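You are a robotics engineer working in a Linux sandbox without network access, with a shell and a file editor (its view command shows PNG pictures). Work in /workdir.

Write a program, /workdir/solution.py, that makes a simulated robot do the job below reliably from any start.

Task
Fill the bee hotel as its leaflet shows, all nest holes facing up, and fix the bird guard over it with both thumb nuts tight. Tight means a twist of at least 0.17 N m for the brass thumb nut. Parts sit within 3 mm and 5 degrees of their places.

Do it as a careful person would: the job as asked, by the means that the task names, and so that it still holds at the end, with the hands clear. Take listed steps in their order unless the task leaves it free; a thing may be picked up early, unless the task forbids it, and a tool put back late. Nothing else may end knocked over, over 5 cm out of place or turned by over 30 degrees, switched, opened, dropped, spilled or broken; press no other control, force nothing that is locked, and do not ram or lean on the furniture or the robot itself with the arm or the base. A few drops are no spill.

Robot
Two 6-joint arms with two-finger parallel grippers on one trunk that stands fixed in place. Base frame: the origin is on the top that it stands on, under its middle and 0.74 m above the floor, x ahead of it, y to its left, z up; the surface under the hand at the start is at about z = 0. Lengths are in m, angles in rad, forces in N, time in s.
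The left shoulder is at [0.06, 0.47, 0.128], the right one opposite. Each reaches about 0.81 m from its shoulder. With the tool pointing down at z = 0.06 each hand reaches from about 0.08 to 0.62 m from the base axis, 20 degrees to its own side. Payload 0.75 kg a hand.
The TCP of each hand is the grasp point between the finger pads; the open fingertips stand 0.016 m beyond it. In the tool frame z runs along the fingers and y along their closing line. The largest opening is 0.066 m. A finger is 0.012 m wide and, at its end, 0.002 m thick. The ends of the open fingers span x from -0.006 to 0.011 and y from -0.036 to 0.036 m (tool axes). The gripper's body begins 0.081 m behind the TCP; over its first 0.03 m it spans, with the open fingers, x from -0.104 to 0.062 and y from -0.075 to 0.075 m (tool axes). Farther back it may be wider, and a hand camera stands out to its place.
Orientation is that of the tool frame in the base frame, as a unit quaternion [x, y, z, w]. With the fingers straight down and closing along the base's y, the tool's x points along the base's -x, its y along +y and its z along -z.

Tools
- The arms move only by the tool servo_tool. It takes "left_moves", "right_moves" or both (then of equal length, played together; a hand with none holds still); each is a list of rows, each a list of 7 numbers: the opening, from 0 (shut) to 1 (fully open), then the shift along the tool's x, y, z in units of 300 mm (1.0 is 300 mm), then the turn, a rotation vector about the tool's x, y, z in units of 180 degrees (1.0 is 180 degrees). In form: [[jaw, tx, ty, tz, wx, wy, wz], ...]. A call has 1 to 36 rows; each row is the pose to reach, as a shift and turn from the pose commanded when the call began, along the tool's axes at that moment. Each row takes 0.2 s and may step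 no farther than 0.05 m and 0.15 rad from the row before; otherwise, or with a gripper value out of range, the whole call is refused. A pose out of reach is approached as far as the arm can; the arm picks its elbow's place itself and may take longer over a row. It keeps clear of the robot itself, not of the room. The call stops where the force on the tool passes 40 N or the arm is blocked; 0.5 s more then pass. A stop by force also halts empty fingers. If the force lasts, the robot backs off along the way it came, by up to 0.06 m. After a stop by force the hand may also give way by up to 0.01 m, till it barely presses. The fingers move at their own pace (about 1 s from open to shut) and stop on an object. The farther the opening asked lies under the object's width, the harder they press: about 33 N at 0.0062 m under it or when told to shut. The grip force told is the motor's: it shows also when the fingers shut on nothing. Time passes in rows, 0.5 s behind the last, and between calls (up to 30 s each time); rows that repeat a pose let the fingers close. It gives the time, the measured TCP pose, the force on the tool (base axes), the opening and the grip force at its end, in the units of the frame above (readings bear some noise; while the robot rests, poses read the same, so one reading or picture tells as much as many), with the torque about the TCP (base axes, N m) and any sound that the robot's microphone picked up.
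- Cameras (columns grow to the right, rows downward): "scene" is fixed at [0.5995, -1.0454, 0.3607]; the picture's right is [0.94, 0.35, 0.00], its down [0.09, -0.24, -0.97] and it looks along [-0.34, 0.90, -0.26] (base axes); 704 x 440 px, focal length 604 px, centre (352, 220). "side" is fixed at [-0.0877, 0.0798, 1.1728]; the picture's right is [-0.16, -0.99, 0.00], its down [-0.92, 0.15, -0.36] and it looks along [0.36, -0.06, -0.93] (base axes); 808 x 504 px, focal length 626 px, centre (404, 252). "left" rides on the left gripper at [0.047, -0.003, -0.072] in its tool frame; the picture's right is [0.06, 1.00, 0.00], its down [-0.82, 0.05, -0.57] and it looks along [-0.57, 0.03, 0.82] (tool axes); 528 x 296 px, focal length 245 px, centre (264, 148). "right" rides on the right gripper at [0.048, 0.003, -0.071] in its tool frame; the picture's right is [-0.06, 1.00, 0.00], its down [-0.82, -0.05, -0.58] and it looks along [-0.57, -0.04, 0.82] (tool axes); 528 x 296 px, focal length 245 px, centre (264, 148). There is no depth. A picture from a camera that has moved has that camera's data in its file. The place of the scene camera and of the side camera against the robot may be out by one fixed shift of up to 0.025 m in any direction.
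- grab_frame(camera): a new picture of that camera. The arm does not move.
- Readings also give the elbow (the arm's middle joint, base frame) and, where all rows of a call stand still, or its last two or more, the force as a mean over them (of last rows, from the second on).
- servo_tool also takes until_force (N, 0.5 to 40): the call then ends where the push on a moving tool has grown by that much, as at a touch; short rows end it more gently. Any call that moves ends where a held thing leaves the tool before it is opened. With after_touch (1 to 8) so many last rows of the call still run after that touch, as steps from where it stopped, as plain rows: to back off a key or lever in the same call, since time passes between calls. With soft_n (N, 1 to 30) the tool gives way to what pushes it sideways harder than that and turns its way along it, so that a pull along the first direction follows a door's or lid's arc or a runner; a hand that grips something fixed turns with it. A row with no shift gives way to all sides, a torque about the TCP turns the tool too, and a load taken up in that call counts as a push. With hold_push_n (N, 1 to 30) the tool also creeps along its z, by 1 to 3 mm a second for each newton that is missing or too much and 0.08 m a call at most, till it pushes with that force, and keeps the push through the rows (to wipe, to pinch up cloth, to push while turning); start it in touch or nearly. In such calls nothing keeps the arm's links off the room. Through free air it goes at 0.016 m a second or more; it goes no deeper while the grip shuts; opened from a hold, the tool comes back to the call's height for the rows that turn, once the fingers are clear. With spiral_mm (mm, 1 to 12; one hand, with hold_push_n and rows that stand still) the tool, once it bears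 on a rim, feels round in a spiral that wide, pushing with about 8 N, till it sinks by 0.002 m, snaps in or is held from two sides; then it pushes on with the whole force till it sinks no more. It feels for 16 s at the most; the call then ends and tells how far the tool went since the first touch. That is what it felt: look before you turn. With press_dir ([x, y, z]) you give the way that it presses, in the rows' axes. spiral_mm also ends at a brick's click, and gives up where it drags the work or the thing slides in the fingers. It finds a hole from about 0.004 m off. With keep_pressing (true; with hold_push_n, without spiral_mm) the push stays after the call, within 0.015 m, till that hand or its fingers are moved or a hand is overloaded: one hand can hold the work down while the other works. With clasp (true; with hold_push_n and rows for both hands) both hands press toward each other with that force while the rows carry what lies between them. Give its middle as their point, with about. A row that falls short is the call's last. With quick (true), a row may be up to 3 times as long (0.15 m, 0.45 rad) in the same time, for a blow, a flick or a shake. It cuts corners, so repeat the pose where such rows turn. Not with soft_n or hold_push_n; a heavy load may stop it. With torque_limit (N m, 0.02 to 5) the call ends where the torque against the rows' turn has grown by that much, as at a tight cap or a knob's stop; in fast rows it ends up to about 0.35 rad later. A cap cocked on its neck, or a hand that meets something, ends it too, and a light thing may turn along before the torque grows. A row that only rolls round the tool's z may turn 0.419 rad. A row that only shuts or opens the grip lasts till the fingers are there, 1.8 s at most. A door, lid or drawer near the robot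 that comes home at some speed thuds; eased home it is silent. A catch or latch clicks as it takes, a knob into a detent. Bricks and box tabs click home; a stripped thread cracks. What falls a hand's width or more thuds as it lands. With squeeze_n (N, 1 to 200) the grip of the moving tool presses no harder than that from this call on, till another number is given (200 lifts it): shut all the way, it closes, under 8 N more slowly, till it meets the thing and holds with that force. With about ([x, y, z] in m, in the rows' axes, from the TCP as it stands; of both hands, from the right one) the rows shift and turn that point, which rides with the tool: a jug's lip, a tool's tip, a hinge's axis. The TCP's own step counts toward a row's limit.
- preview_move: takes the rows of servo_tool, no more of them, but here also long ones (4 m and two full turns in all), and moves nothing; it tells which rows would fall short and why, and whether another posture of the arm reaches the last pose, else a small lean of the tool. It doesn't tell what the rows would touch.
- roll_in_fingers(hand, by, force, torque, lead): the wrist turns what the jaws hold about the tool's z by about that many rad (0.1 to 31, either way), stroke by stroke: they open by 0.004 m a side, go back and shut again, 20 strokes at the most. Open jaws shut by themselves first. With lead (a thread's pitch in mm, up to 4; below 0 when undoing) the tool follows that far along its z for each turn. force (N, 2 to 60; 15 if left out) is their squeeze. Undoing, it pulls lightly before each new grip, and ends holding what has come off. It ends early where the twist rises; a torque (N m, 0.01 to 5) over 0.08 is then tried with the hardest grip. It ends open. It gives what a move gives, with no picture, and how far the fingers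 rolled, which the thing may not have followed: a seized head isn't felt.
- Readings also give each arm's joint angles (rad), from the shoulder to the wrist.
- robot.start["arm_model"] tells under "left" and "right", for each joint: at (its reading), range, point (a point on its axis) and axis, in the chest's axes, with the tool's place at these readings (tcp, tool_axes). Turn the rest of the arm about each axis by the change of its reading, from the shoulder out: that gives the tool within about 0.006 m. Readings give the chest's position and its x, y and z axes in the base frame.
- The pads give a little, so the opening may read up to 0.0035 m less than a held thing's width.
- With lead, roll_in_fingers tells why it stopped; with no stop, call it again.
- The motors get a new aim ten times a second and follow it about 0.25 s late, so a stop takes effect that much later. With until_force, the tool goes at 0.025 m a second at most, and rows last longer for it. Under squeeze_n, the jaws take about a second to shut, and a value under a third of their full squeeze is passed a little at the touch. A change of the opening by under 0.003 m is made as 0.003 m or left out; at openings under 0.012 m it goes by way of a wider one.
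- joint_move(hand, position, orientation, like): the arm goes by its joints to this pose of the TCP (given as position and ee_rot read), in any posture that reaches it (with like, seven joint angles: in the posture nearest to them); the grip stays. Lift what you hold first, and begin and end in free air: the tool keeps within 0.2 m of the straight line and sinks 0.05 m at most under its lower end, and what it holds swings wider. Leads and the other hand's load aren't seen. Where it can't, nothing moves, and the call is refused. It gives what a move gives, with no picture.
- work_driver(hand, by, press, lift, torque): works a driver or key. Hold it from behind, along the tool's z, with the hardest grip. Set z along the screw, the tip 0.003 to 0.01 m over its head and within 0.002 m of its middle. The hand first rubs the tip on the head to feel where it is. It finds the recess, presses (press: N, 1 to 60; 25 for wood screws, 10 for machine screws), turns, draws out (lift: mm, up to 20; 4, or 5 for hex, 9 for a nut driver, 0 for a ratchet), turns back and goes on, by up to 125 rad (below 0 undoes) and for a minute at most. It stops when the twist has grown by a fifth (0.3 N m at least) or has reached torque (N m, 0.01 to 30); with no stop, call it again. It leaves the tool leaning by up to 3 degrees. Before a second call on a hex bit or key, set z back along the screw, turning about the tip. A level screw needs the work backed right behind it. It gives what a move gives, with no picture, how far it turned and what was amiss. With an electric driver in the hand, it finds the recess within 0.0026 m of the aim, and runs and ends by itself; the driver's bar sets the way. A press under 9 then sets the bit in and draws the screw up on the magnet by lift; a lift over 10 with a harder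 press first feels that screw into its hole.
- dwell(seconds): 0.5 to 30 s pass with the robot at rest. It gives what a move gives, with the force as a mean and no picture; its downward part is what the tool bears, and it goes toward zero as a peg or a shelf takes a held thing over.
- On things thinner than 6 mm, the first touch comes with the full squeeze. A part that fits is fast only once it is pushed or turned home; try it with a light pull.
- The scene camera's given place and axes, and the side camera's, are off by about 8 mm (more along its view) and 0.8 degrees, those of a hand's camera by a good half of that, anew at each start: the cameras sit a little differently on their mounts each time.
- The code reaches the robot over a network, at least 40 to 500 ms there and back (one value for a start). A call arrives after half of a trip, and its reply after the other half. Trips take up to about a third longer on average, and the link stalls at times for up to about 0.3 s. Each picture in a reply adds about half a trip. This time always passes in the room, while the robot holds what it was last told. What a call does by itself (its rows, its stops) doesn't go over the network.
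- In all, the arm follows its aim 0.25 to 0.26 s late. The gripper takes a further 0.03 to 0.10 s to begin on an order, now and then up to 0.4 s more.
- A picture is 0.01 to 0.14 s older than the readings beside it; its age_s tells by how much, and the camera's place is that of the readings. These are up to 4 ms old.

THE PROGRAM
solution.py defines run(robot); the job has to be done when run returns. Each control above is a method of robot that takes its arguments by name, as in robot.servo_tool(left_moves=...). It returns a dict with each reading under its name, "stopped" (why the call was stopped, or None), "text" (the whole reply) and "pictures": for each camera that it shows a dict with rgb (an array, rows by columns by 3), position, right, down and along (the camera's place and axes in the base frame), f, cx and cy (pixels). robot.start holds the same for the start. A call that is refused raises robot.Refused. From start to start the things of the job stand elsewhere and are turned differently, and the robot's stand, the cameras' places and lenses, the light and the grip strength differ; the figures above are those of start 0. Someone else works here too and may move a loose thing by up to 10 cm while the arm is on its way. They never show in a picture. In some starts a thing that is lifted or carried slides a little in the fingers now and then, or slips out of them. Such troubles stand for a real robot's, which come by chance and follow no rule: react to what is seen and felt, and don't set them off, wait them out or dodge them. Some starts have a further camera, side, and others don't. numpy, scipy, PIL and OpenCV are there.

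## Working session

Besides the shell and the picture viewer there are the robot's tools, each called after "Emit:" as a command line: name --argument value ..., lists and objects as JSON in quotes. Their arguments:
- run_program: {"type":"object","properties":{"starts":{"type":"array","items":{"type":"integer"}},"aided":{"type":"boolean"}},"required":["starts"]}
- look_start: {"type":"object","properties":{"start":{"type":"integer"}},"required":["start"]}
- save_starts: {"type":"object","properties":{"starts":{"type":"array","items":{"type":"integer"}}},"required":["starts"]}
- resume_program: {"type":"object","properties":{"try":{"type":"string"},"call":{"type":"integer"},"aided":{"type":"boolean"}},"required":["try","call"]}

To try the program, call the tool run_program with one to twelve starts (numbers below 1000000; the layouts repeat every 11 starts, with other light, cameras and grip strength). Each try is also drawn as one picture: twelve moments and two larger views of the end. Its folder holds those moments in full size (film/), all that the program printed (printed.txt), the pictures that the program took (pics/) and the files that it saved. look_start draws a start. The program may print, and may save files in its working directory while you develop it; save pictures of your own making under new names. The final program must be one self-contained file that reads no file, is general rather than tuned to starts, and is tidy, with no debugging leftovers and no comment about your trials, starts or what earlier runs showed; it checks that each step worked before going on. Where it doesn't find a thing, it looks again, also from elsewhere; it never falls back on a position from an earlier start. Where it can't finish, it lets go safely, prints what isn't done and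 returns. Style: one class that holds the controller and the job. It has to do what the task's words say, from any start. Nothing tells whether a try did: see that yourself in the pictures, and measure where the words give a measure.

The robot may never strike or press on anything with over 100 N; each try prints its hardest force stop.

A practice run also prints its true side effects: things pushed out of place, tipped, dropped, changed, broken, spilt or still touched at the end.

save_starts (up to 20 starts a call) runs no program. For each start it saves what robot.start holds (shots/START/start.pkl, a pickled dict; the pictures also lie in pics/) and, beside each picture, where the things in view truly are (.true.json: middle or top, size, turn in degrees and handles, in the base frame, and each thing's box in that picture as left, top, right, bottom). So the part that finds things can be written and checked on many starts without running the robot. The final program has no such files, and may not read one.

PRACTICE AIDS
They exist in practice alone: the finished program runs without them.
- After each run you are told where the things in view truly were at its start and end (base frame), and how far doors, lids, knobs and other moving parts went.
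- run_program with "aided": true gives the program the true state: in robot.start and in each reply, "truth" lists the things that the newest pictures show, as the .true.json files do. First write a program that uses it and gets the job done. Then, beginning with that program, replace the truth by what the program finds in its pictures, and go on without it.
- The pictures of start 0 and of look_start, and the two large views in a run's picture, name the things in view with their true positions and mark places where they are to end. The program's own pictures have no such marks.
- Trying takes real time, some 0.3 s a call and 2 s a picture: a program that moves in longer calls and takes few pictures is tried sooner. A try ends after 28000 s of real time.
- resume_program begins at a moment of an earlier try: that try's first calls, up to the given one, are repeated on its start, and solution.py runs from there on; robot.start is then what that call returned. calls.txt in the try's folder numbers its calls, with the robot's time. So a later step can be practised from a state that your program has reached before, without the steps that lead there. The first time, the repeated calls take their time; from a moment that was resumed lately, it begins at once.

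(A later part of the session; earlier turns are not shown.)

```bash
cd /workdir && cat src/e_job.py | sed -n 400,800p; cat drv_full.py dev.py
```

```text
            fresh = ([place for place in places if min(np.linalg.norm(place - each) for each in visited) > 0.04]
                     for places in (unknown_places(views, self.known(), self.fixtures), start + circle(8, 0.16)))
            centre, kept = min(next(filter(None, fresh), [start]), key=lambda place: np.linalg.norm(place - start)), []
        raise LookupError('the %s is nowhere to be seen' % thing.name)

    def confirm(self, plan):
        """Looks at a thing and its neighbours from above before the hand comes down among them."""
        arm, thing = plan.arm, plan.thing
        arm.anchored = False
        spin = joints_for(arm, thing.pose @ plan.grip)[5]
        view = self.look_from(lookouts(arm, carry(thing.pose, UP * thing.kind.level / 2), 0.23, spin))
        for other in self.known() if view else []:
            near = np.linalg.norm(other.pose[:2, 3] - thing.pose[:2, 3]) < 0.13 + other.kind.radius
            if near and not other.host and stands(other):
                fit = self.sight(view, other, spread(2.5, 2.5, 0.7, 0.3, 0.3, 2))
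                shown = fit.count > 0.35 * len(other.model.points) ** 0.8 or other is thing
                if shown and fit.match < 0.42:
                    raise self.lose(other)
                if shown and fit.match > 0.6:
                    self.shift(other, levelled(fit.pose))

    # ------------------------------------------------------------ handling

    def pick(self, plan):
        arm, thing, grip = plan.arm, plan.thing, plan.grip
        point = carry(grip, thing.kind.pad)
        depth = heights(thing.kind, thing.pose).max() - carry(thing.pose, point)[2]
        self.set_jaw(arm, plan.opening)
        thing.tried.append((arm.side, thing.pose @ grip))
        self.travel(arm, backed(thing.pose @ grip, depth + 0.022))
        fit = self.sight(self.look(arm), thing, spread(2.5, 2.5, 0.7, 0.4, 0.4, 2))
        if fit.match < 0.42:
            if thing.host:
                self.lose(thing.host)
            raise self.lose(thing)
        thing.pose = fit.pose
        self.glide(arm, backed(thing.pose @ grip, 0.012))
        self.approach(arm, thing.pose @ grip, thing.kind.pad[None], 1.1 * MM, 6)
        self.set_jaw(arm, 0, squeeze_n=thing.kind.squeeze)
        self.say('  gripped', arm.gap * 1000, self.robot.last[arm.side + '_grasp_force'])  #D
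        if abs(arm.gap - plan.width) > 6 * MM:
            self.open_and_rise(arm, plan.opening)
            raise RuntimeError('the grip on the %s failed' % thing.name)
        hold = inv(self.tool(arm)) @ thing.pose
        hold[1, 3] -= carry(hold, point)[1]
        thing.berths = [(thing.host, thing.seat)] if thing.host else []
        arm.held, arm.hold, arm.plan, thing.host = thing, hold, plan, None
        self.rise(arm, 0.025)
        self.sight_held(arm, self.look(arm))

    def open_and_rise(self, arm, gap, rise=0.035):
        arm.held = None
        self.set_jaw(arm, gap)
        self.rise(arm, rise)

    def set_down(self, arm, pose):
        """Puts the held thing on the table. The place stays barred if that doesn't work."""
        thing = arm.held
        self.barred.append(carry(pose, thing.kind.middle)[:2])
        self.travel(arm, lifted(pose, 0.02) @ inv(arm.hold))
        self.sight_held(arm, self.look(arm))
        goal = pose @ inv(arm.hold)
        if not reachable(arm, goal, 0.998) or room_for(self.obstacles(thing), goal, arm.plan.opening, [4 * MM]) <= 0:
            raise RuntimeError('the %s has swung too far in the fingers' % thing.name)
        self.approach(arm, lifted(goal, 3 * MM), carry(arm.hold, thing.kind.corners), 2.5 * MM, 4)
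        self.glide(arm, lifted(goal, -2 * MM), 0.003)
        thing.pose = kept_level(pose, step_of(inv(pose) @ self.tool(arm) @ arm.hold))
        self.barred.pop()
        self.open_and_rise(arm, arm.plan.opening)

    def put_aside(self, arm):
        """Puts the held thing on a free place, as near to upright as it can be, and finds it there afresh."""
        thing, plan = arm.held, arm.plan
        plan.grip, yard = inv(arm.hold), make_yard(self.arms, thing.kind, self.obstacles(thing))
        yard.spots = [spot for spot in yard.spots if all(np.linalg.norm(spot - each) > 0.04 for each in self.barred[-4:])]
        rests = (plan_rest(yard, plan, turns, tool_at(arm, arm.goal)) for turns in range(3))
        rest = next(filter(None, rests), None) or plan_as_it_hangs(yard, plan, self.tool(arm) @ arm.hold)
        if not rest:
            raise RuntimeError('there is no place for the %s' % thing.name)
        self.say('  aside', thing.name, (carry(rest.goal, thing.kind.middle) * 1000).round(), 'tilt', tilt_of(rest.goal) / DEG)  #D
        self.set_down(arm, rest.goal)
        self.seek(thing)

    def stand_up(self, thing):
        """Brings a fallen thing nearer to standing upright. Tells if there was a way."""
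        yard = make_yard(self.arms, thing.kind, self.obstacles(thing))
        plan = next(filter(None, (plan_righting(yard, thing, turns) for turns in range(3))), None)
        self.say('STEP', 'up', thing.name, *((plan.arm.side, 'lean %.0f' % (np.arccos(min(1, -(thing.pose @ plan.grip)[2, 2])) / DEG), 'tilt', tilt_of(thing.pose) / DEG, tilt_of(plan.goal) / DEG, 'cost', plan.cost) if plan else ('left lean 99',)))  #D
        if plan:
            self.pick(plan)
            self.put_aside(plan.arm)
        return bool(plan)

    def make_room(self, thing):
        """Takes a neighbour away from a thing that can't be gripped, or else pushes the thing into the open."""
        for other in self.known(thing):
            near = np.linalg.norm(other.pose[:2, 3] - thing.pose[:2, 3]) < 0.1 + thing.kind.radius + other.kind.radius
            if near and other.kind.turns and not other.host and stands(other):
                plan = plan_clearing(self.arms, thing, other, self.obstacles(thing, other))
                if plan:
                    self.say('STEP clear', other.name, plan.arm.side, 'lean 0')  #D
                    self.confirm(plan)
                    self.pick(plan)
                    self.set_down(plan.arm, plan.goal)
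                    return True
        plan = plan_push(self.arms, thing, self.obstacles(thing))
        if plan:
            self.say('STEP push', thing.name, plan.arm.side, 'lean 0', plan.shift * 1000)  #D
            self.push(thing, plan)
        return bool(plan)

    def push(self, thing, plan):
        arm, end = plan.arm, frame(plan.shift + 0.7 * PUSH_GAP * unit(plan.shift)) @ plan.pose
        self.set_jaw(arm, plan.gap)
        self.travel(arm, lifted(plan.pose, 0.03))
        self.approach(arm, plan.pose, TIP[None], 2 * MM, 4)
        thing.lost, thing.pose = True, frame(plan.shift) @ thing.pose
        self.glide(arm, end, 0.004)
        self.glide(arm, frame(-0.01 * unit(plan.shift)) @ tool_at(arm, arm.goal))
        self.rise(arm, 0.06)

    def height_over(self, arm, target):
        """How far the highest corner of the held thing's foot is above a pose."""
        return carry(inv(target) @ self.tool(arm) @ arm.hold, arm.held.kind.foot)[:, 2].max()

    def lower(self, arm, target, start):
        """Lets the held thing down from start above its seat, as far as the fingers have room. Tells if it got there."""
        kind, goal, planes = arm.held.kind, target @ inv(arm.hold), self.obstacles(arm.held)
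        rises = np.arange(-1.5 * MM, kind.drop + 0.02, MM)
        end = next((rise for rise in rises if room_for(planes, goal, kind.width + LET_GO_BY, [rise]) > 0.7 * MM), None)
        if end is None:
            raise RuntimeError('there is no room for the fingers')
        for height in np.linspace(start, end, int((start - end) / 0.009) + 2)[1:]:
            self.glide(arm, lifted(goal, height), 0.004)
            behind = self.tool(arm)[2, 3] - goal[2, 3] - height
            self.say('  down', round(height * 1000), (step_of(inv(target) @ self.tool(arm) @ arm.hold) - height * np.r_[UP, 0, 0, 0]) * [1e3, 1e3, 1e3, 57.3, 57.3, 57.3], self.robot.last[arm.side + '_wrist_force'], quiet=True)  #D
            if behind > 9 * MM or (behind > 4.5 * MM and not self.dip(arm, 0.004) and height > end):
                self.say('  BLOCKED at', height * 1000)  #D
                return False
        self.sight_held(arm, self.look(arm))
        self.say('  bottom', end * 1000, self.height_over(arm, target) * 1000)  #D
        return self.height_over(arm, target) < max(end, 0) + 4 * MM

    def hover(self, arm, host, seat):
        """Brings the held thing over its seat, and finds both afresh."""
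        thing = arm.held
        for height in (max(each, thing.kind.entry + 0.012) for each in (0.148, 0.12, 0.1)):
            pose = lifted(host.pose @ seat, height - (host.pose @ seat)[2, 3]) @ inv(arm.hold)
            if reachable(arm, pose):
                break
        self.travel(arm, pose)
        self.size_up(arm, host)

    def size_up(self, arm, host):
        view = self.look(arm)
        self.sight_held(arm, view)
        self.sight_host(view, host)

    def line_up(self, arm, target, entry, shift):
        """Stands the held thing just over the mouth of its seat, which lies entry above the seat."""
        kind, goal = arm.held.kind, target @ inv(arm.hold)
        goal = frame(shift @ [np.cross(goal[:3, 1], UP), goal[:3, 1]]) @ goal
        if not reachable(arm, lifted(goal, entry + 0.012), 0.998):
            raise RuntimeError('the %s has swung too far in the fingers' % arm.held.name)
        self.approach(arm, lifted(goal, entry + 2 * MM), carry(arm.hold, kind.foot), 0.75 * kind.slack, 14)

    def work_in(self, arm, host, seat):
        """Tries the held thing in its seat until it goes in. Tells if it has."""
        thing, jams = arm.held, 0
        entry = min(thing.kind.entry, host.kind.height + host.pose[2, 3]) - (host.pose @ seat)[2, 3]
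        for shift in SEARCH:
            self.glide(arm, lifted(host.pose @ seat, entry + 0.012) @ inv(arm.hold))
            self.size_up(arm, host)
            target = host.pose @ seat
            self.line_up(arm, target, entry, shift)
            self.dip(arm, 0.007)
            self.sight_held(arm, self.look(arm))
            height = self.height_over(arm, target)
            self.say('  dipped', (height - entry) * 1000, step_of(inv(target) @ thing.pose)[[0, 1, 3, 4, 5]] * [1e3, 1e3, 57.3, 57.3, 57.3])  #D
            if height < entry - 2.2 * MM:
                if self.lower(arm, target, height):
                    return True
                jams += 1
            self.rise(arm, entry + 0.012 - (inv(target) @ tool_at(arm, arm.goal) @ arm.hold)[2, 3], 0.006)
            if jams > 4:
                break
        return False

    def insert(self, arm, host, seat):
        """Brings the held thing into its seat, lets go of it there and checks how it sits."""
        thing = arm.held
        thing.berths.append((host, seat))
        self.hover(arm, host, seat)
        if not self.work_in(arm, host, seat):
            raise RuntimeError("the %s doesn't go in" % thing.name)
        self.put(thing, host, seat)
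        self.open_and_rise(arm, thing.kind.width + LET_GO_BY)
        view = self.look(arm)
        self.sight_host(view, host)
        fit = self.sight(view, thing, spread(1, 1, 3, 1, 1, 2), 3)
        if fit.match < 0.5 or fit.pose[2, 3] > thing.pose[2, 3] + 3 * MM:
            self.say('NOTE', 'seat %.2f %.1f' % (fit.match, (fit.pose - thing.pose)[2, 3] * 1000))  #D
            self.seek(thing)

    def choose(self, name, goals):
        """The best move for one thing of this name: to one of the goals, or else to a place on the way there."""
        kind = KINDS[name]
        things = [thing for thing in self.named(name) if stands(thing) and (not thing.host or thing.host.name == 'rack')]
        rise = max(kind.entry + 0.012, 0.1) - goals[0][2, 3]
        plan = cheapest(plan_move(arm, thing, goals, rise, self.obstacles(thing)) for thing in things for arm in self.arms)
        if not plan or (plan.cost > 4 and name != 'tube'):
            stage = cheapest(plan_stage(self.arms, thing, goals, rise, self.obstacles(thing)) for thing in things)
            if stage and (not plan or stage.cost + 2 < plan.cost):
                plan = stage
        if not plan:
            any(self.make_room(thing) for thing in self.named(name) if not thing.host)
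            raise RuntimeError('no arm can bring the %s to its place' % name)
        self.say('STEP', name, plan.arm.side, 'lean %.0f cost %.1f' % (np.arccos(min(1, -plan.grip[2, 2])) / DEG, plan.cost), 'goal', plan.goal[:3, 3])  #D
        return plan

    def fit_in(self, name, host, seat):
        """Takes one thing of this name to its seat, or to a place on the way. Tells if the seat is filled."""
        if not self.sitter(host, seat):
            plan = self.choose(name, turned_ways(host.pose @ seat, KINDS[name].folds))
            turned = inv(host.pose) @ plan.goal
            self.confirm(plan)
            self.pick(plan)
            if plan.goal[2, 3] > 5 * MM:
                self.insert(plan.arm, host, turned)
            else:
                self.set_down(plan.arm, plan.goal)
                plan.thing.tried = []
        return bool(self.sitter(host, seat))

    # ------------------------------------------------------------ the nuts

    def sight_nut(self, arm, nut):
        """Finds the case and a nut on its stud afresh. Gives the nut's height over the guard."""
        view = self.look(arm)
        self.sight_host(view, self.case)
        on_stud = frame((np.sign(nut.seat[0, 3]) * POST_X * MM, 0, nut.seat[2, 3]))
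        fit = self.sight(view, nut, spread(0.7, 0.7, 2, 1, 1, 1), 3, self.case.pose @ on_stud)
        if fit.match < 0.45:
            raise self.lose(nut)
        self.put(nut, self.case, frame((inv(self.case.pose) @ fit.pose)[:3, 3]))
        self.say('  nut', nut.seat[2, 3] * 1000 - CLAMP, nut.seat[:2, 3] * 1000, self.case.pose[:2, 3] * 1000, yaw_of(self.case.pose) / DEG)  #D
        return nut.seat[2, 3] - CLAMP * MM

    def stroke(self, arm, nut, start, inset, squeeze):
        """Turns the wrist back above a nut and grips it, inset toward the middle of the pads."""
        self.turn_wrist(arm, start)
        self.sight_nut(arm, nut)
        pose = turning_pose(arm, nut) @ flat(0, 0, start) @ frame((-inset, 0, 0))
        self.approach(arm, pose, NUT_PAD[None], 0.9 * MM, 10)
        self.set_jaw(arm, 0, squeeze_n=squeeze)
        if abs(arm.gap - nut.kind.width) > 4 * MM:
            self.open_and_rise(arm, NUT_GAP)
            raise RuntimeError('the grip on the nut failed')

    def tighten(self, arm, nut, idle):
        """Turns on in small steps with the hardest grip. Gives the twist reached, beyond what turning idly takes."""
        self.stroke(arm, nut, -0.25, 3 * MM, 200)
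        twists, most = [], 0
        while len(twists) < 16 and most < FULL_TWIST:
            twists.append(self.turn_wrist(arm, arm.goal[5] + 0.03)['twist'] - idle)
            most = max(most, sum(twists[-3:]) / 3)
        self.open_and_rise(arm, NUT_GAP, 0.016)
        self.say('NOTE', 'twist %.2f n %d idle %.2f' % (most, len(twists), idle))  #D
        self.say('  twists', np.array(twists))  #D
        return most

    def run_down(self, arm, nut, swing, idle):
        """Gives a nut one stroke with a light grip, and notes the twists of idle turning. Tells if it came to a stop."""
        self.stroke(arm, nut, -swing, MM, 16)
        start, stopped = carry(self.tool(arm), NUT_PAD), False
        for spin in np.linspace(-swing, swing, int(swing / 0.72) + 2)[1:]:
            reply = self.turn_wrist(arm, spin, torque_limit=0.1)
            drift = np.linalg.norm((carry(self.tool(arm), NUT_PAD) - start)[:2])
            self.say('  turned', spin, reply['twist'], drift * 1000, quiet=True)  #D
            stopped = bool(reply['stopped']) or reply['twist'] > np.median(idle) + 0.07 or drift > 3 * MM
            if stopped:
                break
            idle.append(reply['twist'])
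        self.open_and_rise(arm, NUT_GAP, 0.016)
        return stopped

    def screw(self, nut):
        """Runs a nut down its stud by strokes of the wrist, and tightens it. Tells if it is tight."""
        poses = [(arm, turning_pose(arm, nut)) for arm in self.arms]
        options = [(pose[2, 2] + 0.01 * stretch(arm, pose), arm, pose) for arm, pose in poses if pose is not None]
        if not options:
            raise RuntimeError('no arm reaches the nut')
        _, arm, pose = min(options, key=lambda option: option[0])
        lean = np.linalg.norm(pose[:2, 2])
        swing = 2.85 if lean < SKEW else np.arcsin(SKEW / lean)
        self.say('STEP screw', arm.side, 'lean %.0f' % (lean / DEG), swing)  #D
        self.set_jaw(arm, NUT_GAP)
        self.travel(arm, lifted(pose, 0.02))
        idle = [0.06]
        for _ in range(int(30 / swing) + 4):
            if self.run_down(arm, nut, swing, idle) or nut.seat[2, 3] < (CLAMP - 0.5) * MM:
                twist = self.tighten(arm, nut, np.median(idle))
                for _ in range(2):
                    if 0.1 < twist < FULL_TWIST:
                        twist = max(twist, self.tighten(arm, nut, np.median(idle)))
                if twist > LEAST_TWIST:
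                    if self.sight_nut(arm, nut) < 2.2 * MM:
                        return True
                    self.stroke(arm, nut, swing, MM, 200)
                    self.turn_wrist(arm, -swing)
                    self.open_and_rise(arm, NUT_GAP, 0.016)
        return False

    def fasten(self, stud):
        return self.fit_in('nut', self.case, stud) and self.screw(self.sitter(self.case, stud))

    # ------------------------------------------------------------ the whole job

    def clear_up(self):
        """Puts down what a hand still holds, finds what is lost and stands up what has fallen. Tells if there was any."""
        for arm in self.arms:
            if arm.held:
                self.put_aside(arm)
        for thing in self.things:
            if thing.lost:
                self.seek(thing)
        return any(self.stand_up(thing) for thing in self.known() if thing.kind.turns and not stands(thing))

    def persist(self, aim, step, *arguments):
        """Repeats a step until it has worked. A vain search of the whole table counts for several tries."""
        tries, reason = 14, 'it did not work'
        while tries > 0:
            tries -= 1
            try:
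                if not self.clear_up() and step(*arguments):
                    return
            except self.troubles as trouble:
                print('Setback with the %s: %s.' % (aim, trouble))
                tries, reason = tries - 6 * isinstance(trouble, LookupError), trouble
                self.say('TROUBLE', trouble)  #D
        raise RuntimeError(reason)

    def steps(self):
        """The leaflet's steps in their order: what each achieves, the method that does it and its arguments."""
        holder = self.named('tube holder')[0]
        steps = [(name + ' in the case', self.fit_in, name, self.case, place) for name, place in FILLING]
        steps += [('tube in the holder', self.fit_in, 'tube', holder, seat(x, y, 0, 16))
                  for x, y in rectangle(-HOLE_XY, HOLE_XY, -HOLE_XY, HOLE_XY)]
        steps.append(('guard on the posts', self.fit_in, 'guard', self.case, seat(0, 0, 0, POST)))
        return steps + [('nut tight on its stud', self.fasten, seat(x, 0, 0, THREAD)) for x in (-POST_X, POST_X)]

    def let_go(self, arm):
        """Lowers what a hand holds until it touches down, and opens."""
        if arm.held:
            depth = heights(arm.held.kind, self.tool(arm) @ arm.hold).min()
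            self.glide(arm, lifted(tool_at(arm, arm.goal), -depth), 0.004, until_force=12)
            self.open_and_rise(arm, arm.plan.opening)

    def withdraw(self):
        """Puts down whatever a hand still holds, and takes both hands out of the way."""
        for arm in self.arms:
            for action in [self.put_aside, self.let_go] * bool(arm.held) + [self.park]:
                try:
                    action(arm)
                except self.troubles as trouble:
                    print('Trouble in withdrawing the %s hand: %s.' % (arm.side, trouble))

    def work(self):
        left = [('the whole job',)]
        try:
            self.survey()
            left = self.steps()
            left = left[self.first:]  #D
            while left:
                self.save(17 - len(left))  #D
                self.persist(*left[0])
                left.pop(0)
        except self.troubles as trouble:
            print('Not done: %s (%s).' % (', '.join(step[0] for step in left), trouble))
        self.save(20)  #D
        if self.things:
            self.withdraw()


def run(robot):
    BeeHotel(robot).work()
import sys,traceback
sys.path.insert(0,'/workdir')
from hotel import *
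from dev import *
def run(robot):
    Dev,resumed=devclass(); B=Dev(robot)
    try: B.work()
    except Exception: B.say('TROUBLE crash',traceback.format_exc()); print(traceback.format_exc())
    B.dump()
import pickle,time,gzip,numpy as np
np.set_printoptions(linewidth=200,suppress=True,precision=2)
class Spy:
    """wraps the robot; logs calls (without pictures) and counts them"""
    def __init__(s,robot,n=0):
        s._r=robot; s.start=robot.start; s.Refused=robot.Refused; s.n=n; s.log=[]; s.last=robot.start
    def __getattr__(s,name):
        f=getattr(s._r,name)
        def g(**kw):
            r=f(**kw); s.n+=1
            s.log.append((s.n,name,kw,{k:v for k,v in r.items() if k!='pictures'}))
            if 't' in r: s.last=r
            return r
        return g
def slim(v):
    return dict(rgb=v.rgb.astype(np.uint8),f=v.f,centre=v.centre,told=v.told,side=v.side,read=v.read,gap=v.gap)
def fat(d):
    import hotel as H
    T=d['told']; v=H.open_view(dict(rgb=d['rgb'],f=d['f'],cx=d['centre'][0]+.5,cy=d['centre'][1]+.5,position=T[:3,3],right=T[:3,0],down=T[:3,1],along=T[:3,2]))
    v.side,v.read,v.gap=d['side'],d['read'],d['gap']; return v
def devclass():
    import hotel as H, cv2, os
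    class Dev(H.BeeHotel):
        first=0
        def __init__(s,robot):
            s.f=open('log.txt','w'); s.nv=0; os.makedirs('vw',exist_ok=True); s.t0=time.time()
            super().__init__(Spy(robot))
        def say(s,*a,quiet=False):
            w=[('%.2f'%x if isinstance(x,float) else str(x)) for x in a]
            print('%d %.0f'%(s.robot.n,s.robot.last['t']),('~' if quiet else '')+' '.join(w),file=s.f,flush=True)
        def keep(s,v):
            a=s.arms[v.side=='right']
            pickle.dump(dict(slim(v),camera=v.camera,mount=a.camera,things=[(t.name,t.pose,t.seat) for t in s.things],held=a.held and [t is a.held for t in s.things].index(True),hold=a.hold),open('vw/%04d.pkl'%s.robot.n,'wb'))
        def peek(s,cam='scene'):
            s.robot.grab_frame(camera=cam)
        def save(s,tag):
            A=[{k:v for k,v in vars(a).items() if k not in('held','plan')} for a in s.arms]
            pickle.dump(dict(n=s.robot.n,arms=A,held=[a.held and [t is a.held for t in s.things].index(True) for a in s.arms],things=[dict({k:v for k,v in vars(t).items() if k not in('kind','model','berths')},host=t.host and [u is t.host for u in s.things].index(True)+1) for t in s.things]),open('state_%s.pkl'%tag,'wb'))
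            s.say('CHECKPOINT',tag,'call',s.robot.n)
        def dump(s): pickle.dump(dict(log=s.robot.log,start={k:v for k,v in s.robot.start.items() if k!='pictures'}),open('calls.pkl','wb'))
    def resumed(robot,path):
        S=pickle.load(open(path,'rb')); s=Dev.__new__(Dev); s.f=open('log.txt','w'); os.makedirs('vw',exist_ok=True); s.robot=Spy(robot,S['n'])
        s.arms=[H.Rec(**a) for a in S['arms']]; s.fixtures=H.Rec(model=H.fixtures_shape(s.arms),pose=np.eye(4)); s.things=[]; s.barred=[]; s.troubles=(RuntimeError,LookupError,robot.Refused)
        for d in S['things']:
            t=H.make_thing(d['name'],d['pose']); vars(t).update(d); s.things.append(t)
        s.case=s.things[0]; s.survey=lambda:None
        for t in s.things: t.host=t.host and s.things[t.host-1]
        for a,i in zip(s.arms,S['held']): a.held=s.things[i] if i else None
        return s
    return Dev,resumed
```

```bash
cd /workdir && cp final_solution.py solution.py && mkdir -p old/src_023 && cp src/*.py old/src_023/ && cp solution.py old/solution_023.py && head -40 solution.py && grep -n "open(\|pickle\|import " solution.py
```

```text
"""Fills the bee hotel as its leaflet shows and fixes the bird guard over it with both thumb nuts tight.

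Everything is found by fitting edge models to the pictures of the hand cameras. A survey of the table calibrates the
arms on the case. Each part is then gripped, located in the fingers, lined up over its seat, lowered and checked.
What has been moved or has fallen is sought again and stood up.
"""
from itertools import islice, product
from types import SimpleNamespace as Rec

import cv2
import numpy as np
from scipy.optimize import least_squares
from scipy.spatial import cKDTree
from scipy.spatial.transform import Rotation

MM = 1e-3
DEG = np.pi / 180
UP = np.array([0.0, 0.0, 1.0])


# ---------------------------------------------------------------- rigid motions

def rot(vector):
    return cv2.Rodrigues(np.asarray(vector, float))[0]


def unit(vector):
    return vector / np.linalg.norm(vector)


def turn_of(matrix):
    return Rotation.from_matrix(matrix[:3, :3]).as_rotvec()


def frame(position=(0, 0, 0), axes=None):
    pose = np.eye(4)
    pose[:3, 3] = position
    if axes is not None:
        pose[:3, :3] = axes
    return pose
7:from itertools import islice, product
8:from types import SimpleNamespace as Rec
10:import cv2
11:import numpy as np
12:from scipy.optimize import least_squares
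13:from scipy.spatial import cKDTree
14:from scipy.spatial.transform import Rotation
```

Emit:
run_program --starts '[23,24,25,26]'

```text
start 23: the program ran to its end; ended at 1803 s after 995 calls; force stops 0; side effects: none; picture: runs/023_start23/film.png
truly, at the start (base frame, m): bee hotel case middle [0.249, 0.12, 0.069], turned 180.0 degrees; long divider middle [0.228, 0.367, 0.03], turned -81.0 degrees; short divider middle [0.36, -0.15, 0.03], turned -92.0 degrees; short divider middle [0.271, -0.306, 0.03], turned -127.0 degrees; drilled oak block middle [0.628, -0.198, 0.04], turned -6.0 degrees; tube holder middle [0.463, -0.416, 0.038], turned 155.0 degrees; drilled birch log middle [0.466, 0.05, 0.04], turned -83.0 degrees; bamboo bundle middle [0.534, -0.194, 0.04], turned -74.0 degrees; drilled blue block middle [0.435, -0.077, 0.04], turned 27.0 degrees; reed bundle middle [0.467, -0.295, 0.04], turned 62.0 degrees; card nest tube middle [0.265, -0.035, 0.047], turned -93.0 degrees; card nest tube middle [0.263, -0.077, 0.047], turned -93.0 degrees; card nest tube middle [0.261, -0.119, 0.047], turned -93.0 degrees; card nest tube middle [0.258, -0.161, 0.047], turned -93.0 degrees; lacewing loft middle [0.327, 0.407, 0.042], turned -92.0 degrees; bird guard middle [0.447, 0.38, 0.01], turned -85.0 degrees
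truly, at the end (base frame, m): bee hotel case middle [0.242, 0.135, 0.069], turned -179.0 degrees; long divider middle [0.242, 0.173, 0.042], turned -179.0 degrees; short divider middle [0.21, 0.173, 0.042], turned -89.0 degrees; short divider middle [0.274, 0.174, 0.042], turned -89.0 degrees; drilled oak block middle [0.304, 0.208, 0.052], turned 91.0 degrees; tube holder middle [0.242, 0.204, 0.05], turned -89.0 degrees; drilled birch log middle [0.176, 0.203, 0.052], turned -119.0 degrees; bamboo bundle middle [0.306, 0.143, 0.052], turned -59.0 degrees; drilled blue block middle [0.242, 0.142, 0.052], turned 0.0 degrees; reed bundle middle [0.179, 0.141, 0.052], turned 120.0 degrees; card nest tube middle [0.254, 0.217, 0.07], turned -78.0 degrees; card nest tube middle [0.23, 0.216, 0.07], turned -60.0 degrees; card nest tube middle [0.23, 0.192, 0.07], turned 29.0 degrees; card nest tube middle [0.255, 0.192, 0.07], turned -99.0 degrees; lacewing loft middle [0.243, 0.066, 0.054], turned -179.0 degrees; bird guard middle [0.241, 0.174, 0.126], turned -179.0 degrees

start 24: the program ran to its end; ended at 1852 s after 1029 calls; force stops 0; side effects: none; picture: runs/023_start24/film.png
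truly, at the start (base frame, m): bee hotel case middle [0.362, 0.125, 0.069], turned -91.0 degrees; long divider middle [0.218, 0.368, 0.03], turned -90.0 degrees; short divider middle [0.403, -0.117, 0.03], turned -88.0 degrees; short divider middle [0.369, -0.272, 0.03], turned -85.0 degrees; drilled oak block middle [0.572, -0.12, 0.04], turned 5.0 degrees; tube holder middle [0.455, -0.27, 0.038], turned -43.0 degrees; drilled birch log middle [0.442, -0.41, 0.04], turned 52.0 degrees; bamboo bundle middle [0.557, 0.099, 0.04], turned 19.0 degrees; drilled blue block middle [0.196, 0.006, 0.04], turned -109.0 degrees; reed bundle middle [0.546, -0.339, 0.04], turned 76.0 degrees; card nest tube middle [0.273, -0.112, 0.047], turned -98.0 degrees; card nest tube middle [0.267, -0.154, 0.047], turned -98.0 degrees; card nest tube middle [0.261, -0.195, 0.047], turned -98.0 degrees; card nest tube middle [0.255, -0.237, 0.047], turned -98.0 degrees; lacewing loft middle [0.109, 0.232, 0.042], turned 125.0 degrees; bird guard middle [0.368, 0.459, 0.01], turned 113.0 degrees
truly, at the end (base frame, m): bee hotel case middle [0.351, 0.13, 0.069], turned -92.0 degrees; long divider middle [0.312, 0.132, 0.042], turned -92.0 degrees; short divider middle [0.313, 0.164, 0.042], turned -2.0 degrees; short divider middle [0.311, 0.099, 0.042], turned -2.0 degrees; drilled oak block middle [0.281, 0.196, 0.052], turned 88.0 degrees; tube holder middle [0.28, 0.133, 0.05], turned -3.0 degrees; drilled birch log middle [0.277, 0.069, 0.052], turned 94.0 degrees; bamboo bundle middle [0.347, 0.193, 0.052], turned 90.0 degrees; drilled blue block middle [0.345, 0.13, 0.052], turned -92.0 degrees; reed bundle middle [0.342, 0.065, 0.052], turned 146.0 degrees; card nest tube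 middle [0.292, 0.12, 0.07], turned -94.0 degrees; card nest tube middle [0.293, 0.145, 0.07], turned -82.0 degrees; card nest tube middle [0.268, 0.146, 0.07], turned -84.0 degrees; card nest tube middle [0.266, 0.122, 0.07], turned -107.0 degrees; lacewing loft middle [0.419, 0.125, 0.054], turned -92.0 degrees; bird guard middle [0.312, 0.13, 0.126], turned 88.0 degrees
Setback with the guard on the posts: the guard slipped out of the fingers.
Setback with the nut tight on its stud: the nut is not where it was.

start 25: the program ran to its end; ended at 1960 s after 1190 calls; force stops 0; side effects: none; picture: runs/023_start25/film.png
truly, at the start (base frame, m): bee hotel case middle [0.359, 0.109, 0.069], turned -91.0 degrees; long divider middle [0.272, 0.354, 0.03], turned -111.0 degrees; short divider middle [0.372, -0.143, 0.03], turned -89.0 degrees; short divider middle [0.318, -0.294, 0.03], turned -89.0 degrees; drilled oak block middle [0.391, -0.446, 0.04], turned 92.0 degrees; tube holder middle [0.547, -0.378, 0.038], turned 178.0 degrees; drilled birch log middle [0.374, -0.339, 0.04], turned 11.0 degrees; bamboo bundle middle [0.455, -0.169, 0.04], turned 147.0 degrees; drilled blue block middle [0.573, -0.184, 0.04], turned -125.0 degrees; reed bundle middle [0.097, -0.253, 0.04], turned 124.0 degrees; card nest tube middle [0.27, -0.114, 0.047], turned -99.0 degrees; card nest tube middle [0.264, -0.156, 0.047], turned -99.0 degrees; card nest tube middle [0.257, -0.197, 0.047], turned -99.0 degrees; card nest tube middle [0.251, -0.239, 0.047], turned -99.0 degrees; lacewing loft middle [0.162, 0.194, 0.042], turned 98.0 degrees; bird guard middle [0.406, 0.408, 0.01], turned -98.0 degrees
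truly, at the end (base frame, m): bee hotel case middle [0.334, 0.131, 0.069], turned -95.0 degrees; long divider middle [0.296, 0.134, 0.042], turned -95.0 degrees; short divider middle [0.298, 0.166, 0.042], turned -5.0 degrees; short divider middle [0.292, 0.102, 0.042], turned -5.0 degrees; drilled oak block middle [0.27, 0.2, 0.052], turned 85.0 degrees; tube holder middle [0.265, 0.137, 0.05], turned -95.0 degrees; drilled birch log middle [0.258, 0.074, 0.052], turned 24.0 degrees; bamboo bundle middle [0.332, 0.194, 0.052], turned -154.0 degrees; drilled blue block middle [0.327, 0.131, 0.052], turned -95.0 degrees; reed bundle middle [0.323, 0.068, 0.052], turned 144.0 degrees; card nest tube middle [0.278, 0.147, 0.07], turned -106.0 degrees; card nest tube middle [0.254, 0.15, 0.07], turned -66.0 degrees; card nest tube middle [0.276, 0.123, 0.07], turned -87.0 degrees; card nest tube middle [0.251, 0.125, 0.07], turned -84.0 degrees; lacewing loft middle [0.401, 0.123, 0.054], turned -95.0 degrees; bird guard middle [0.295, 0.133, 0.126], turned -95.0 degrees

start 26: the program ran to its end; ended at 2582 s after 1217 calls; force stops 0; side effects: none; picture: runs/023_start26/film.png
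truly, at the start (base frame, m): bee hotel case middle [0.351, 0.089, 0.069], turned -7.0 degrees; long divider middle [0.213, 0.382, 0.03], turned -74.0 degrees; short divider middle [0.366, -0.129, 0.03], turned -80.0 degrees; short divider middle [0.325, -0.197, 0.03], turned -90.0 degrees; drilled oak block middle [0.435, -0.145, 0.04], turned 36.0 degrees; tube holder middle [0.472, -0.447, 0.038], turned 8.0 degrees; drilled birch log middle [0.617, -0.204, 0.04], turned -22.0 degrees; bamboo bundle middle [0.145, -0.092, 0.04], turned -132.0 degrees; drilled blue block middle [0.619, 0.06, 0.04], turned -21.0 degrees; reed bundle middle [0.474, -0.295, 0.04], turned 114.0 degrees; card nest tube middle [0.236, -0.144, 0.047], turned -80.0 degrees; card nest tube middle [0.244, -0.185, 0.047], turned -80.0 degrees; card nest tube middle [0.251, -0.226, 0.047], turned -80.0 degrees; card nest tube middle [0.259, -0.268, 0.047], turned -80.0 degrees; lacewing loft middle [0.327, 0.34, 0.042], turned -85.0 degrees; bird guard middle [0.45, 0.385, 0.01], turned -90.0 degrees
truly, at the end (base frame, m): bee hotel case middle [0.349, 0.115, 0.069], turned -2.0 degrees; long divider middle [0.348, 0.076, 0.042], turned 178.0 degrees; short divider middle [0.316, 0.077, 0.042], turned 88.0 degrees; short divider middle [0.38, 0.074, 0.042], turned 88.0 degrees; drilled oak block middle [0.284, 0.046, 0.052], turned 88.0 degrees; tube holder middle [0.348, 0.045, 0.05], turned 88.0 degrees; drilled birch log middle [0.411, 0.042, 0.052], turned -5.0 degrees; bamboo bundle middle [0.286, 0.11, 0.052], turned -118.0 degrees; drilled blue block middle [0.349, 0.107, 0.052], turned -92.0 degrees; reed bundle middle [0.414, 0.104, 0.052], turned 177.0 degrees; card nest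 tube middle [0.335, 0.032, 0.07], turned -81.0 degrees; card nest tube middle [0.336, 0.058, 0.07], turned -96.0 degrees; card nest tube middle [0.361, 0.056, 0.07], turned -58.0 degrees; card nest tube middle [0.36, 0.032, 0.07], turned -59.0 degrees; lacewing loft middle [0.353, 0.182, 0.054], turned -3.0 degrees; bird guard middle [0.348, 0.075, 0.126], turned 178.0 degrees
Setback with the bamboo bundle in the case: the bamboo bundle is not where it was.
```

```bash
cd /workdir && cmp solution.py final_solution.py && ls runs/023_start23 runs/023_start23/film && ls runs/023_start23/pics | tail -5 && for s in 23 24 25 26; do echo == $s; cat runs/023_start$s/printed.txt; tail -3 runs/023_start$s/calls.txt; done
```

```text
runs/023_start23:
calls.txt
film
film.png
pics
printed.txt
solution.py

runs/023_start23/film:
00_0s.png
01_43s.png
02_88s.png
03_155s.png
04_257s.png
05_412s.png
06_636s.png
07_826s.png
08_1021s.png
09_1193s.png
10_1474s.png
11_1803s.png
950_left.png
965_left.json
965_left.png
977_left.json
977_left.png
== 23
993 1799.9 s servo_tool
994 1801.2 s servo_tool
995 1802.5 s servo_tool
== 24
Setback with the guard on the posts: the guard slipped out of the fingers.
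Setback with the nut tight on its stud: the nut is not where it was.
1027 1845.4 s grab_frame
1028 1850.4 s servo_tool
1029 1851.7 s servo_tool
== 25
1188 1954.1 s grab_frame
1189 1958.7 s servo_tool
1190 1959.9 s servo_tool
== 26
Setback with the bamboo bundle in the case: the bamboo bundle is not where it was.
1215 2575.4 s grab_frame
1216 2580.5 s servo_tool
1217 2582.2 s servo_tool
```

View /workdir/runs/023_start24/film.png

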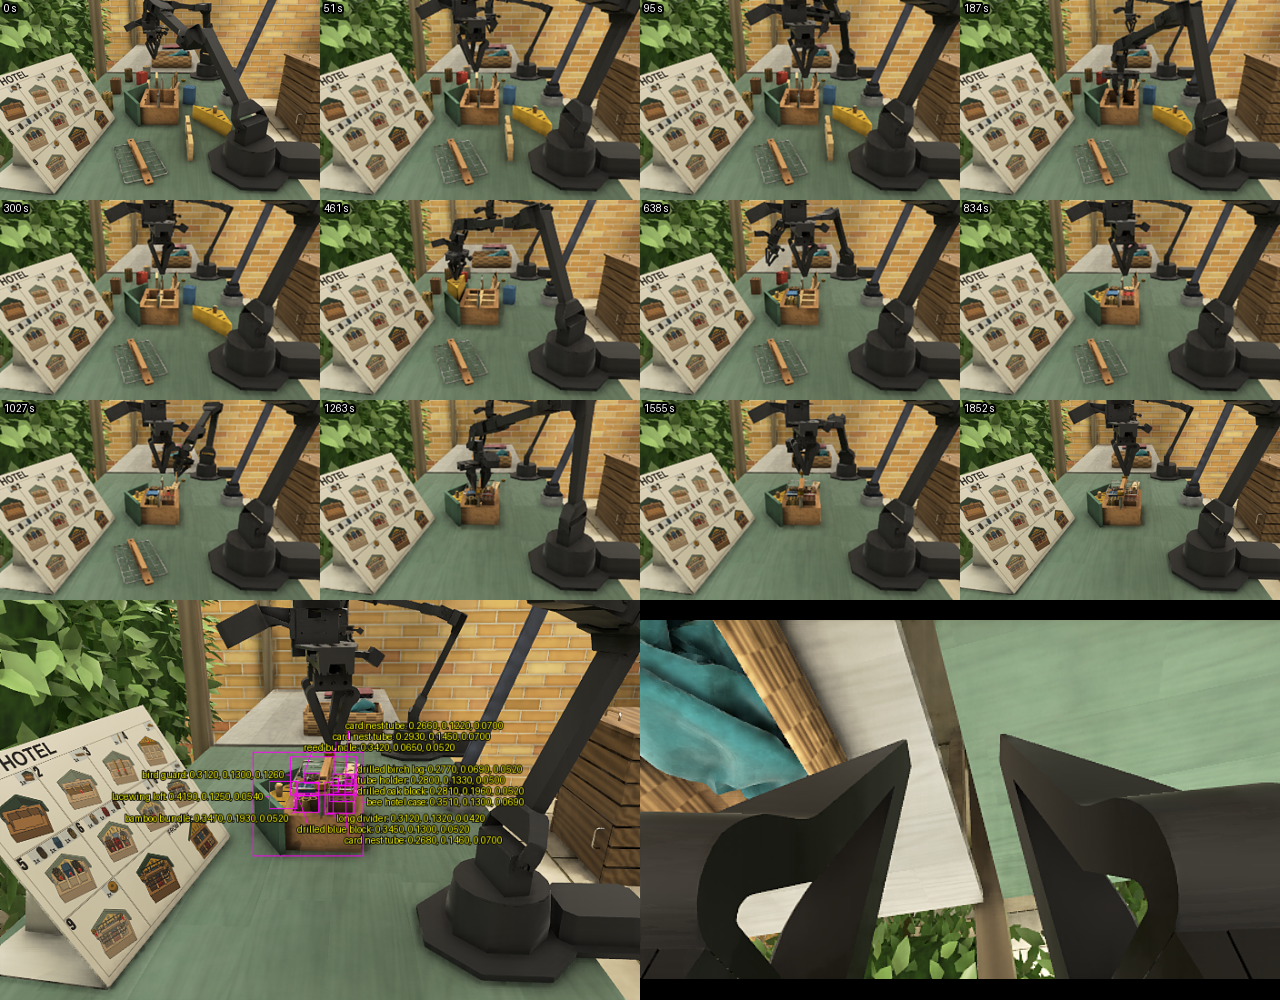

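```bash
cd /workdir; cat mont.py; cat lg.py; for s in 23 24 25 26; do ls runs/023_start$s/pics/*.png | sed 's/.*\///' | sort -n | tail -3; done
```

```text
import sys,cv2,numpy as np
def mont(files,cols,out,scale=1.0,labels=True):
    ims=[cv2.imread(f) if isinstance(f,str) else f for f in files]
    ims=[cv2.resize(i,None,fx=scale,fy=scale,interpolation=cv2.INTER_CUBIC if scale>1 else cv2.INTER_AREA) for i in ims if i is not None]
    h=max(i.shape[0] for i in ims);w=max(i.shape[1] for i in ims)
    rows=(len(ims)+cols-1)//cols
    M=np.zeros((rows*h,cols*w,3),np.uint8)
    for k,i in enumerate(ims):
        M[(k//cols)*h:(k//cols)*h+i.shape[0],(k%cols)*w:(k%cols)*w+i.shape[1]]=i
        if labels:
            t=files[k].split('/')[-1][:-4] if isinstance(files[k],str) else str(k)
            cv2.putText(M,t,((k%cols)*w+3,(k//cols)*h+14),0,0.45,(255,0,255),1)
    cv2.imwrite(out,M)
if __name__=='__main__':
    mont(sys.argv[4:],int(sys.argv[2]),sys.argv[1],float(sys.argv[3]))
"""per-step summary of logs"""
import sys,re
for run in sys.argv[1:]:
    out=[];cur=None
    for l in open(f'runs/{run}/log.txt'):
        w=l.split()
        if len(w)<3: continue
        if w[2]=='STEP':
            m=re.search(r'STEP (.*) (left|right) lean (\d+)',l); cur=[f"{w[0]}:{m[1][:7 if m[1][:2] in('up','dr') else 4].strip()}{m[2][0].upper()}{m[3]}"]; out.append(cur)
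        elif cur is None: continue
        elif w[2]=='dipped': cur.append('.' if float(w[3])<-2.2 else 'x')
        elif w[2]=='BLOCKED': cur.append('B')
        elif w[2]=='bottom': cur.append('' if float(w[4])<max(float(w[3]),0)+4 else 'b')
        elif w[2]=='TROUBLE': cur.append(' [%s %s]'%(w[0],' '.join(w[3:])[:60]))
        elif w[2]=='STOPPED': cur.append('!')
        elif w[2]=='SEEK': cur.append(' <%s>'%' '.join(w[3:])[:60])
        elif w[2]=='NOTE': cur.append(' {%s}'%' '.join(w[3:])[:70])
        elif w[2]=='held':
            v=[float(x) for x in re.search(r'\[(.*)\]',l)[1].split()]
            if abs(v[2])>4: cur.append('(s%.0f)'%v[2])
    print(run,' '.join(''.join(c) for c in out))
1031_left.png
1039_left.png
1057_left.png
1076_left.png
1084_left.png
1093_left.png
1235_left.png
1245_left.png
1254_left.png
1258_left.png
1266_left.png
1286_left.png
```

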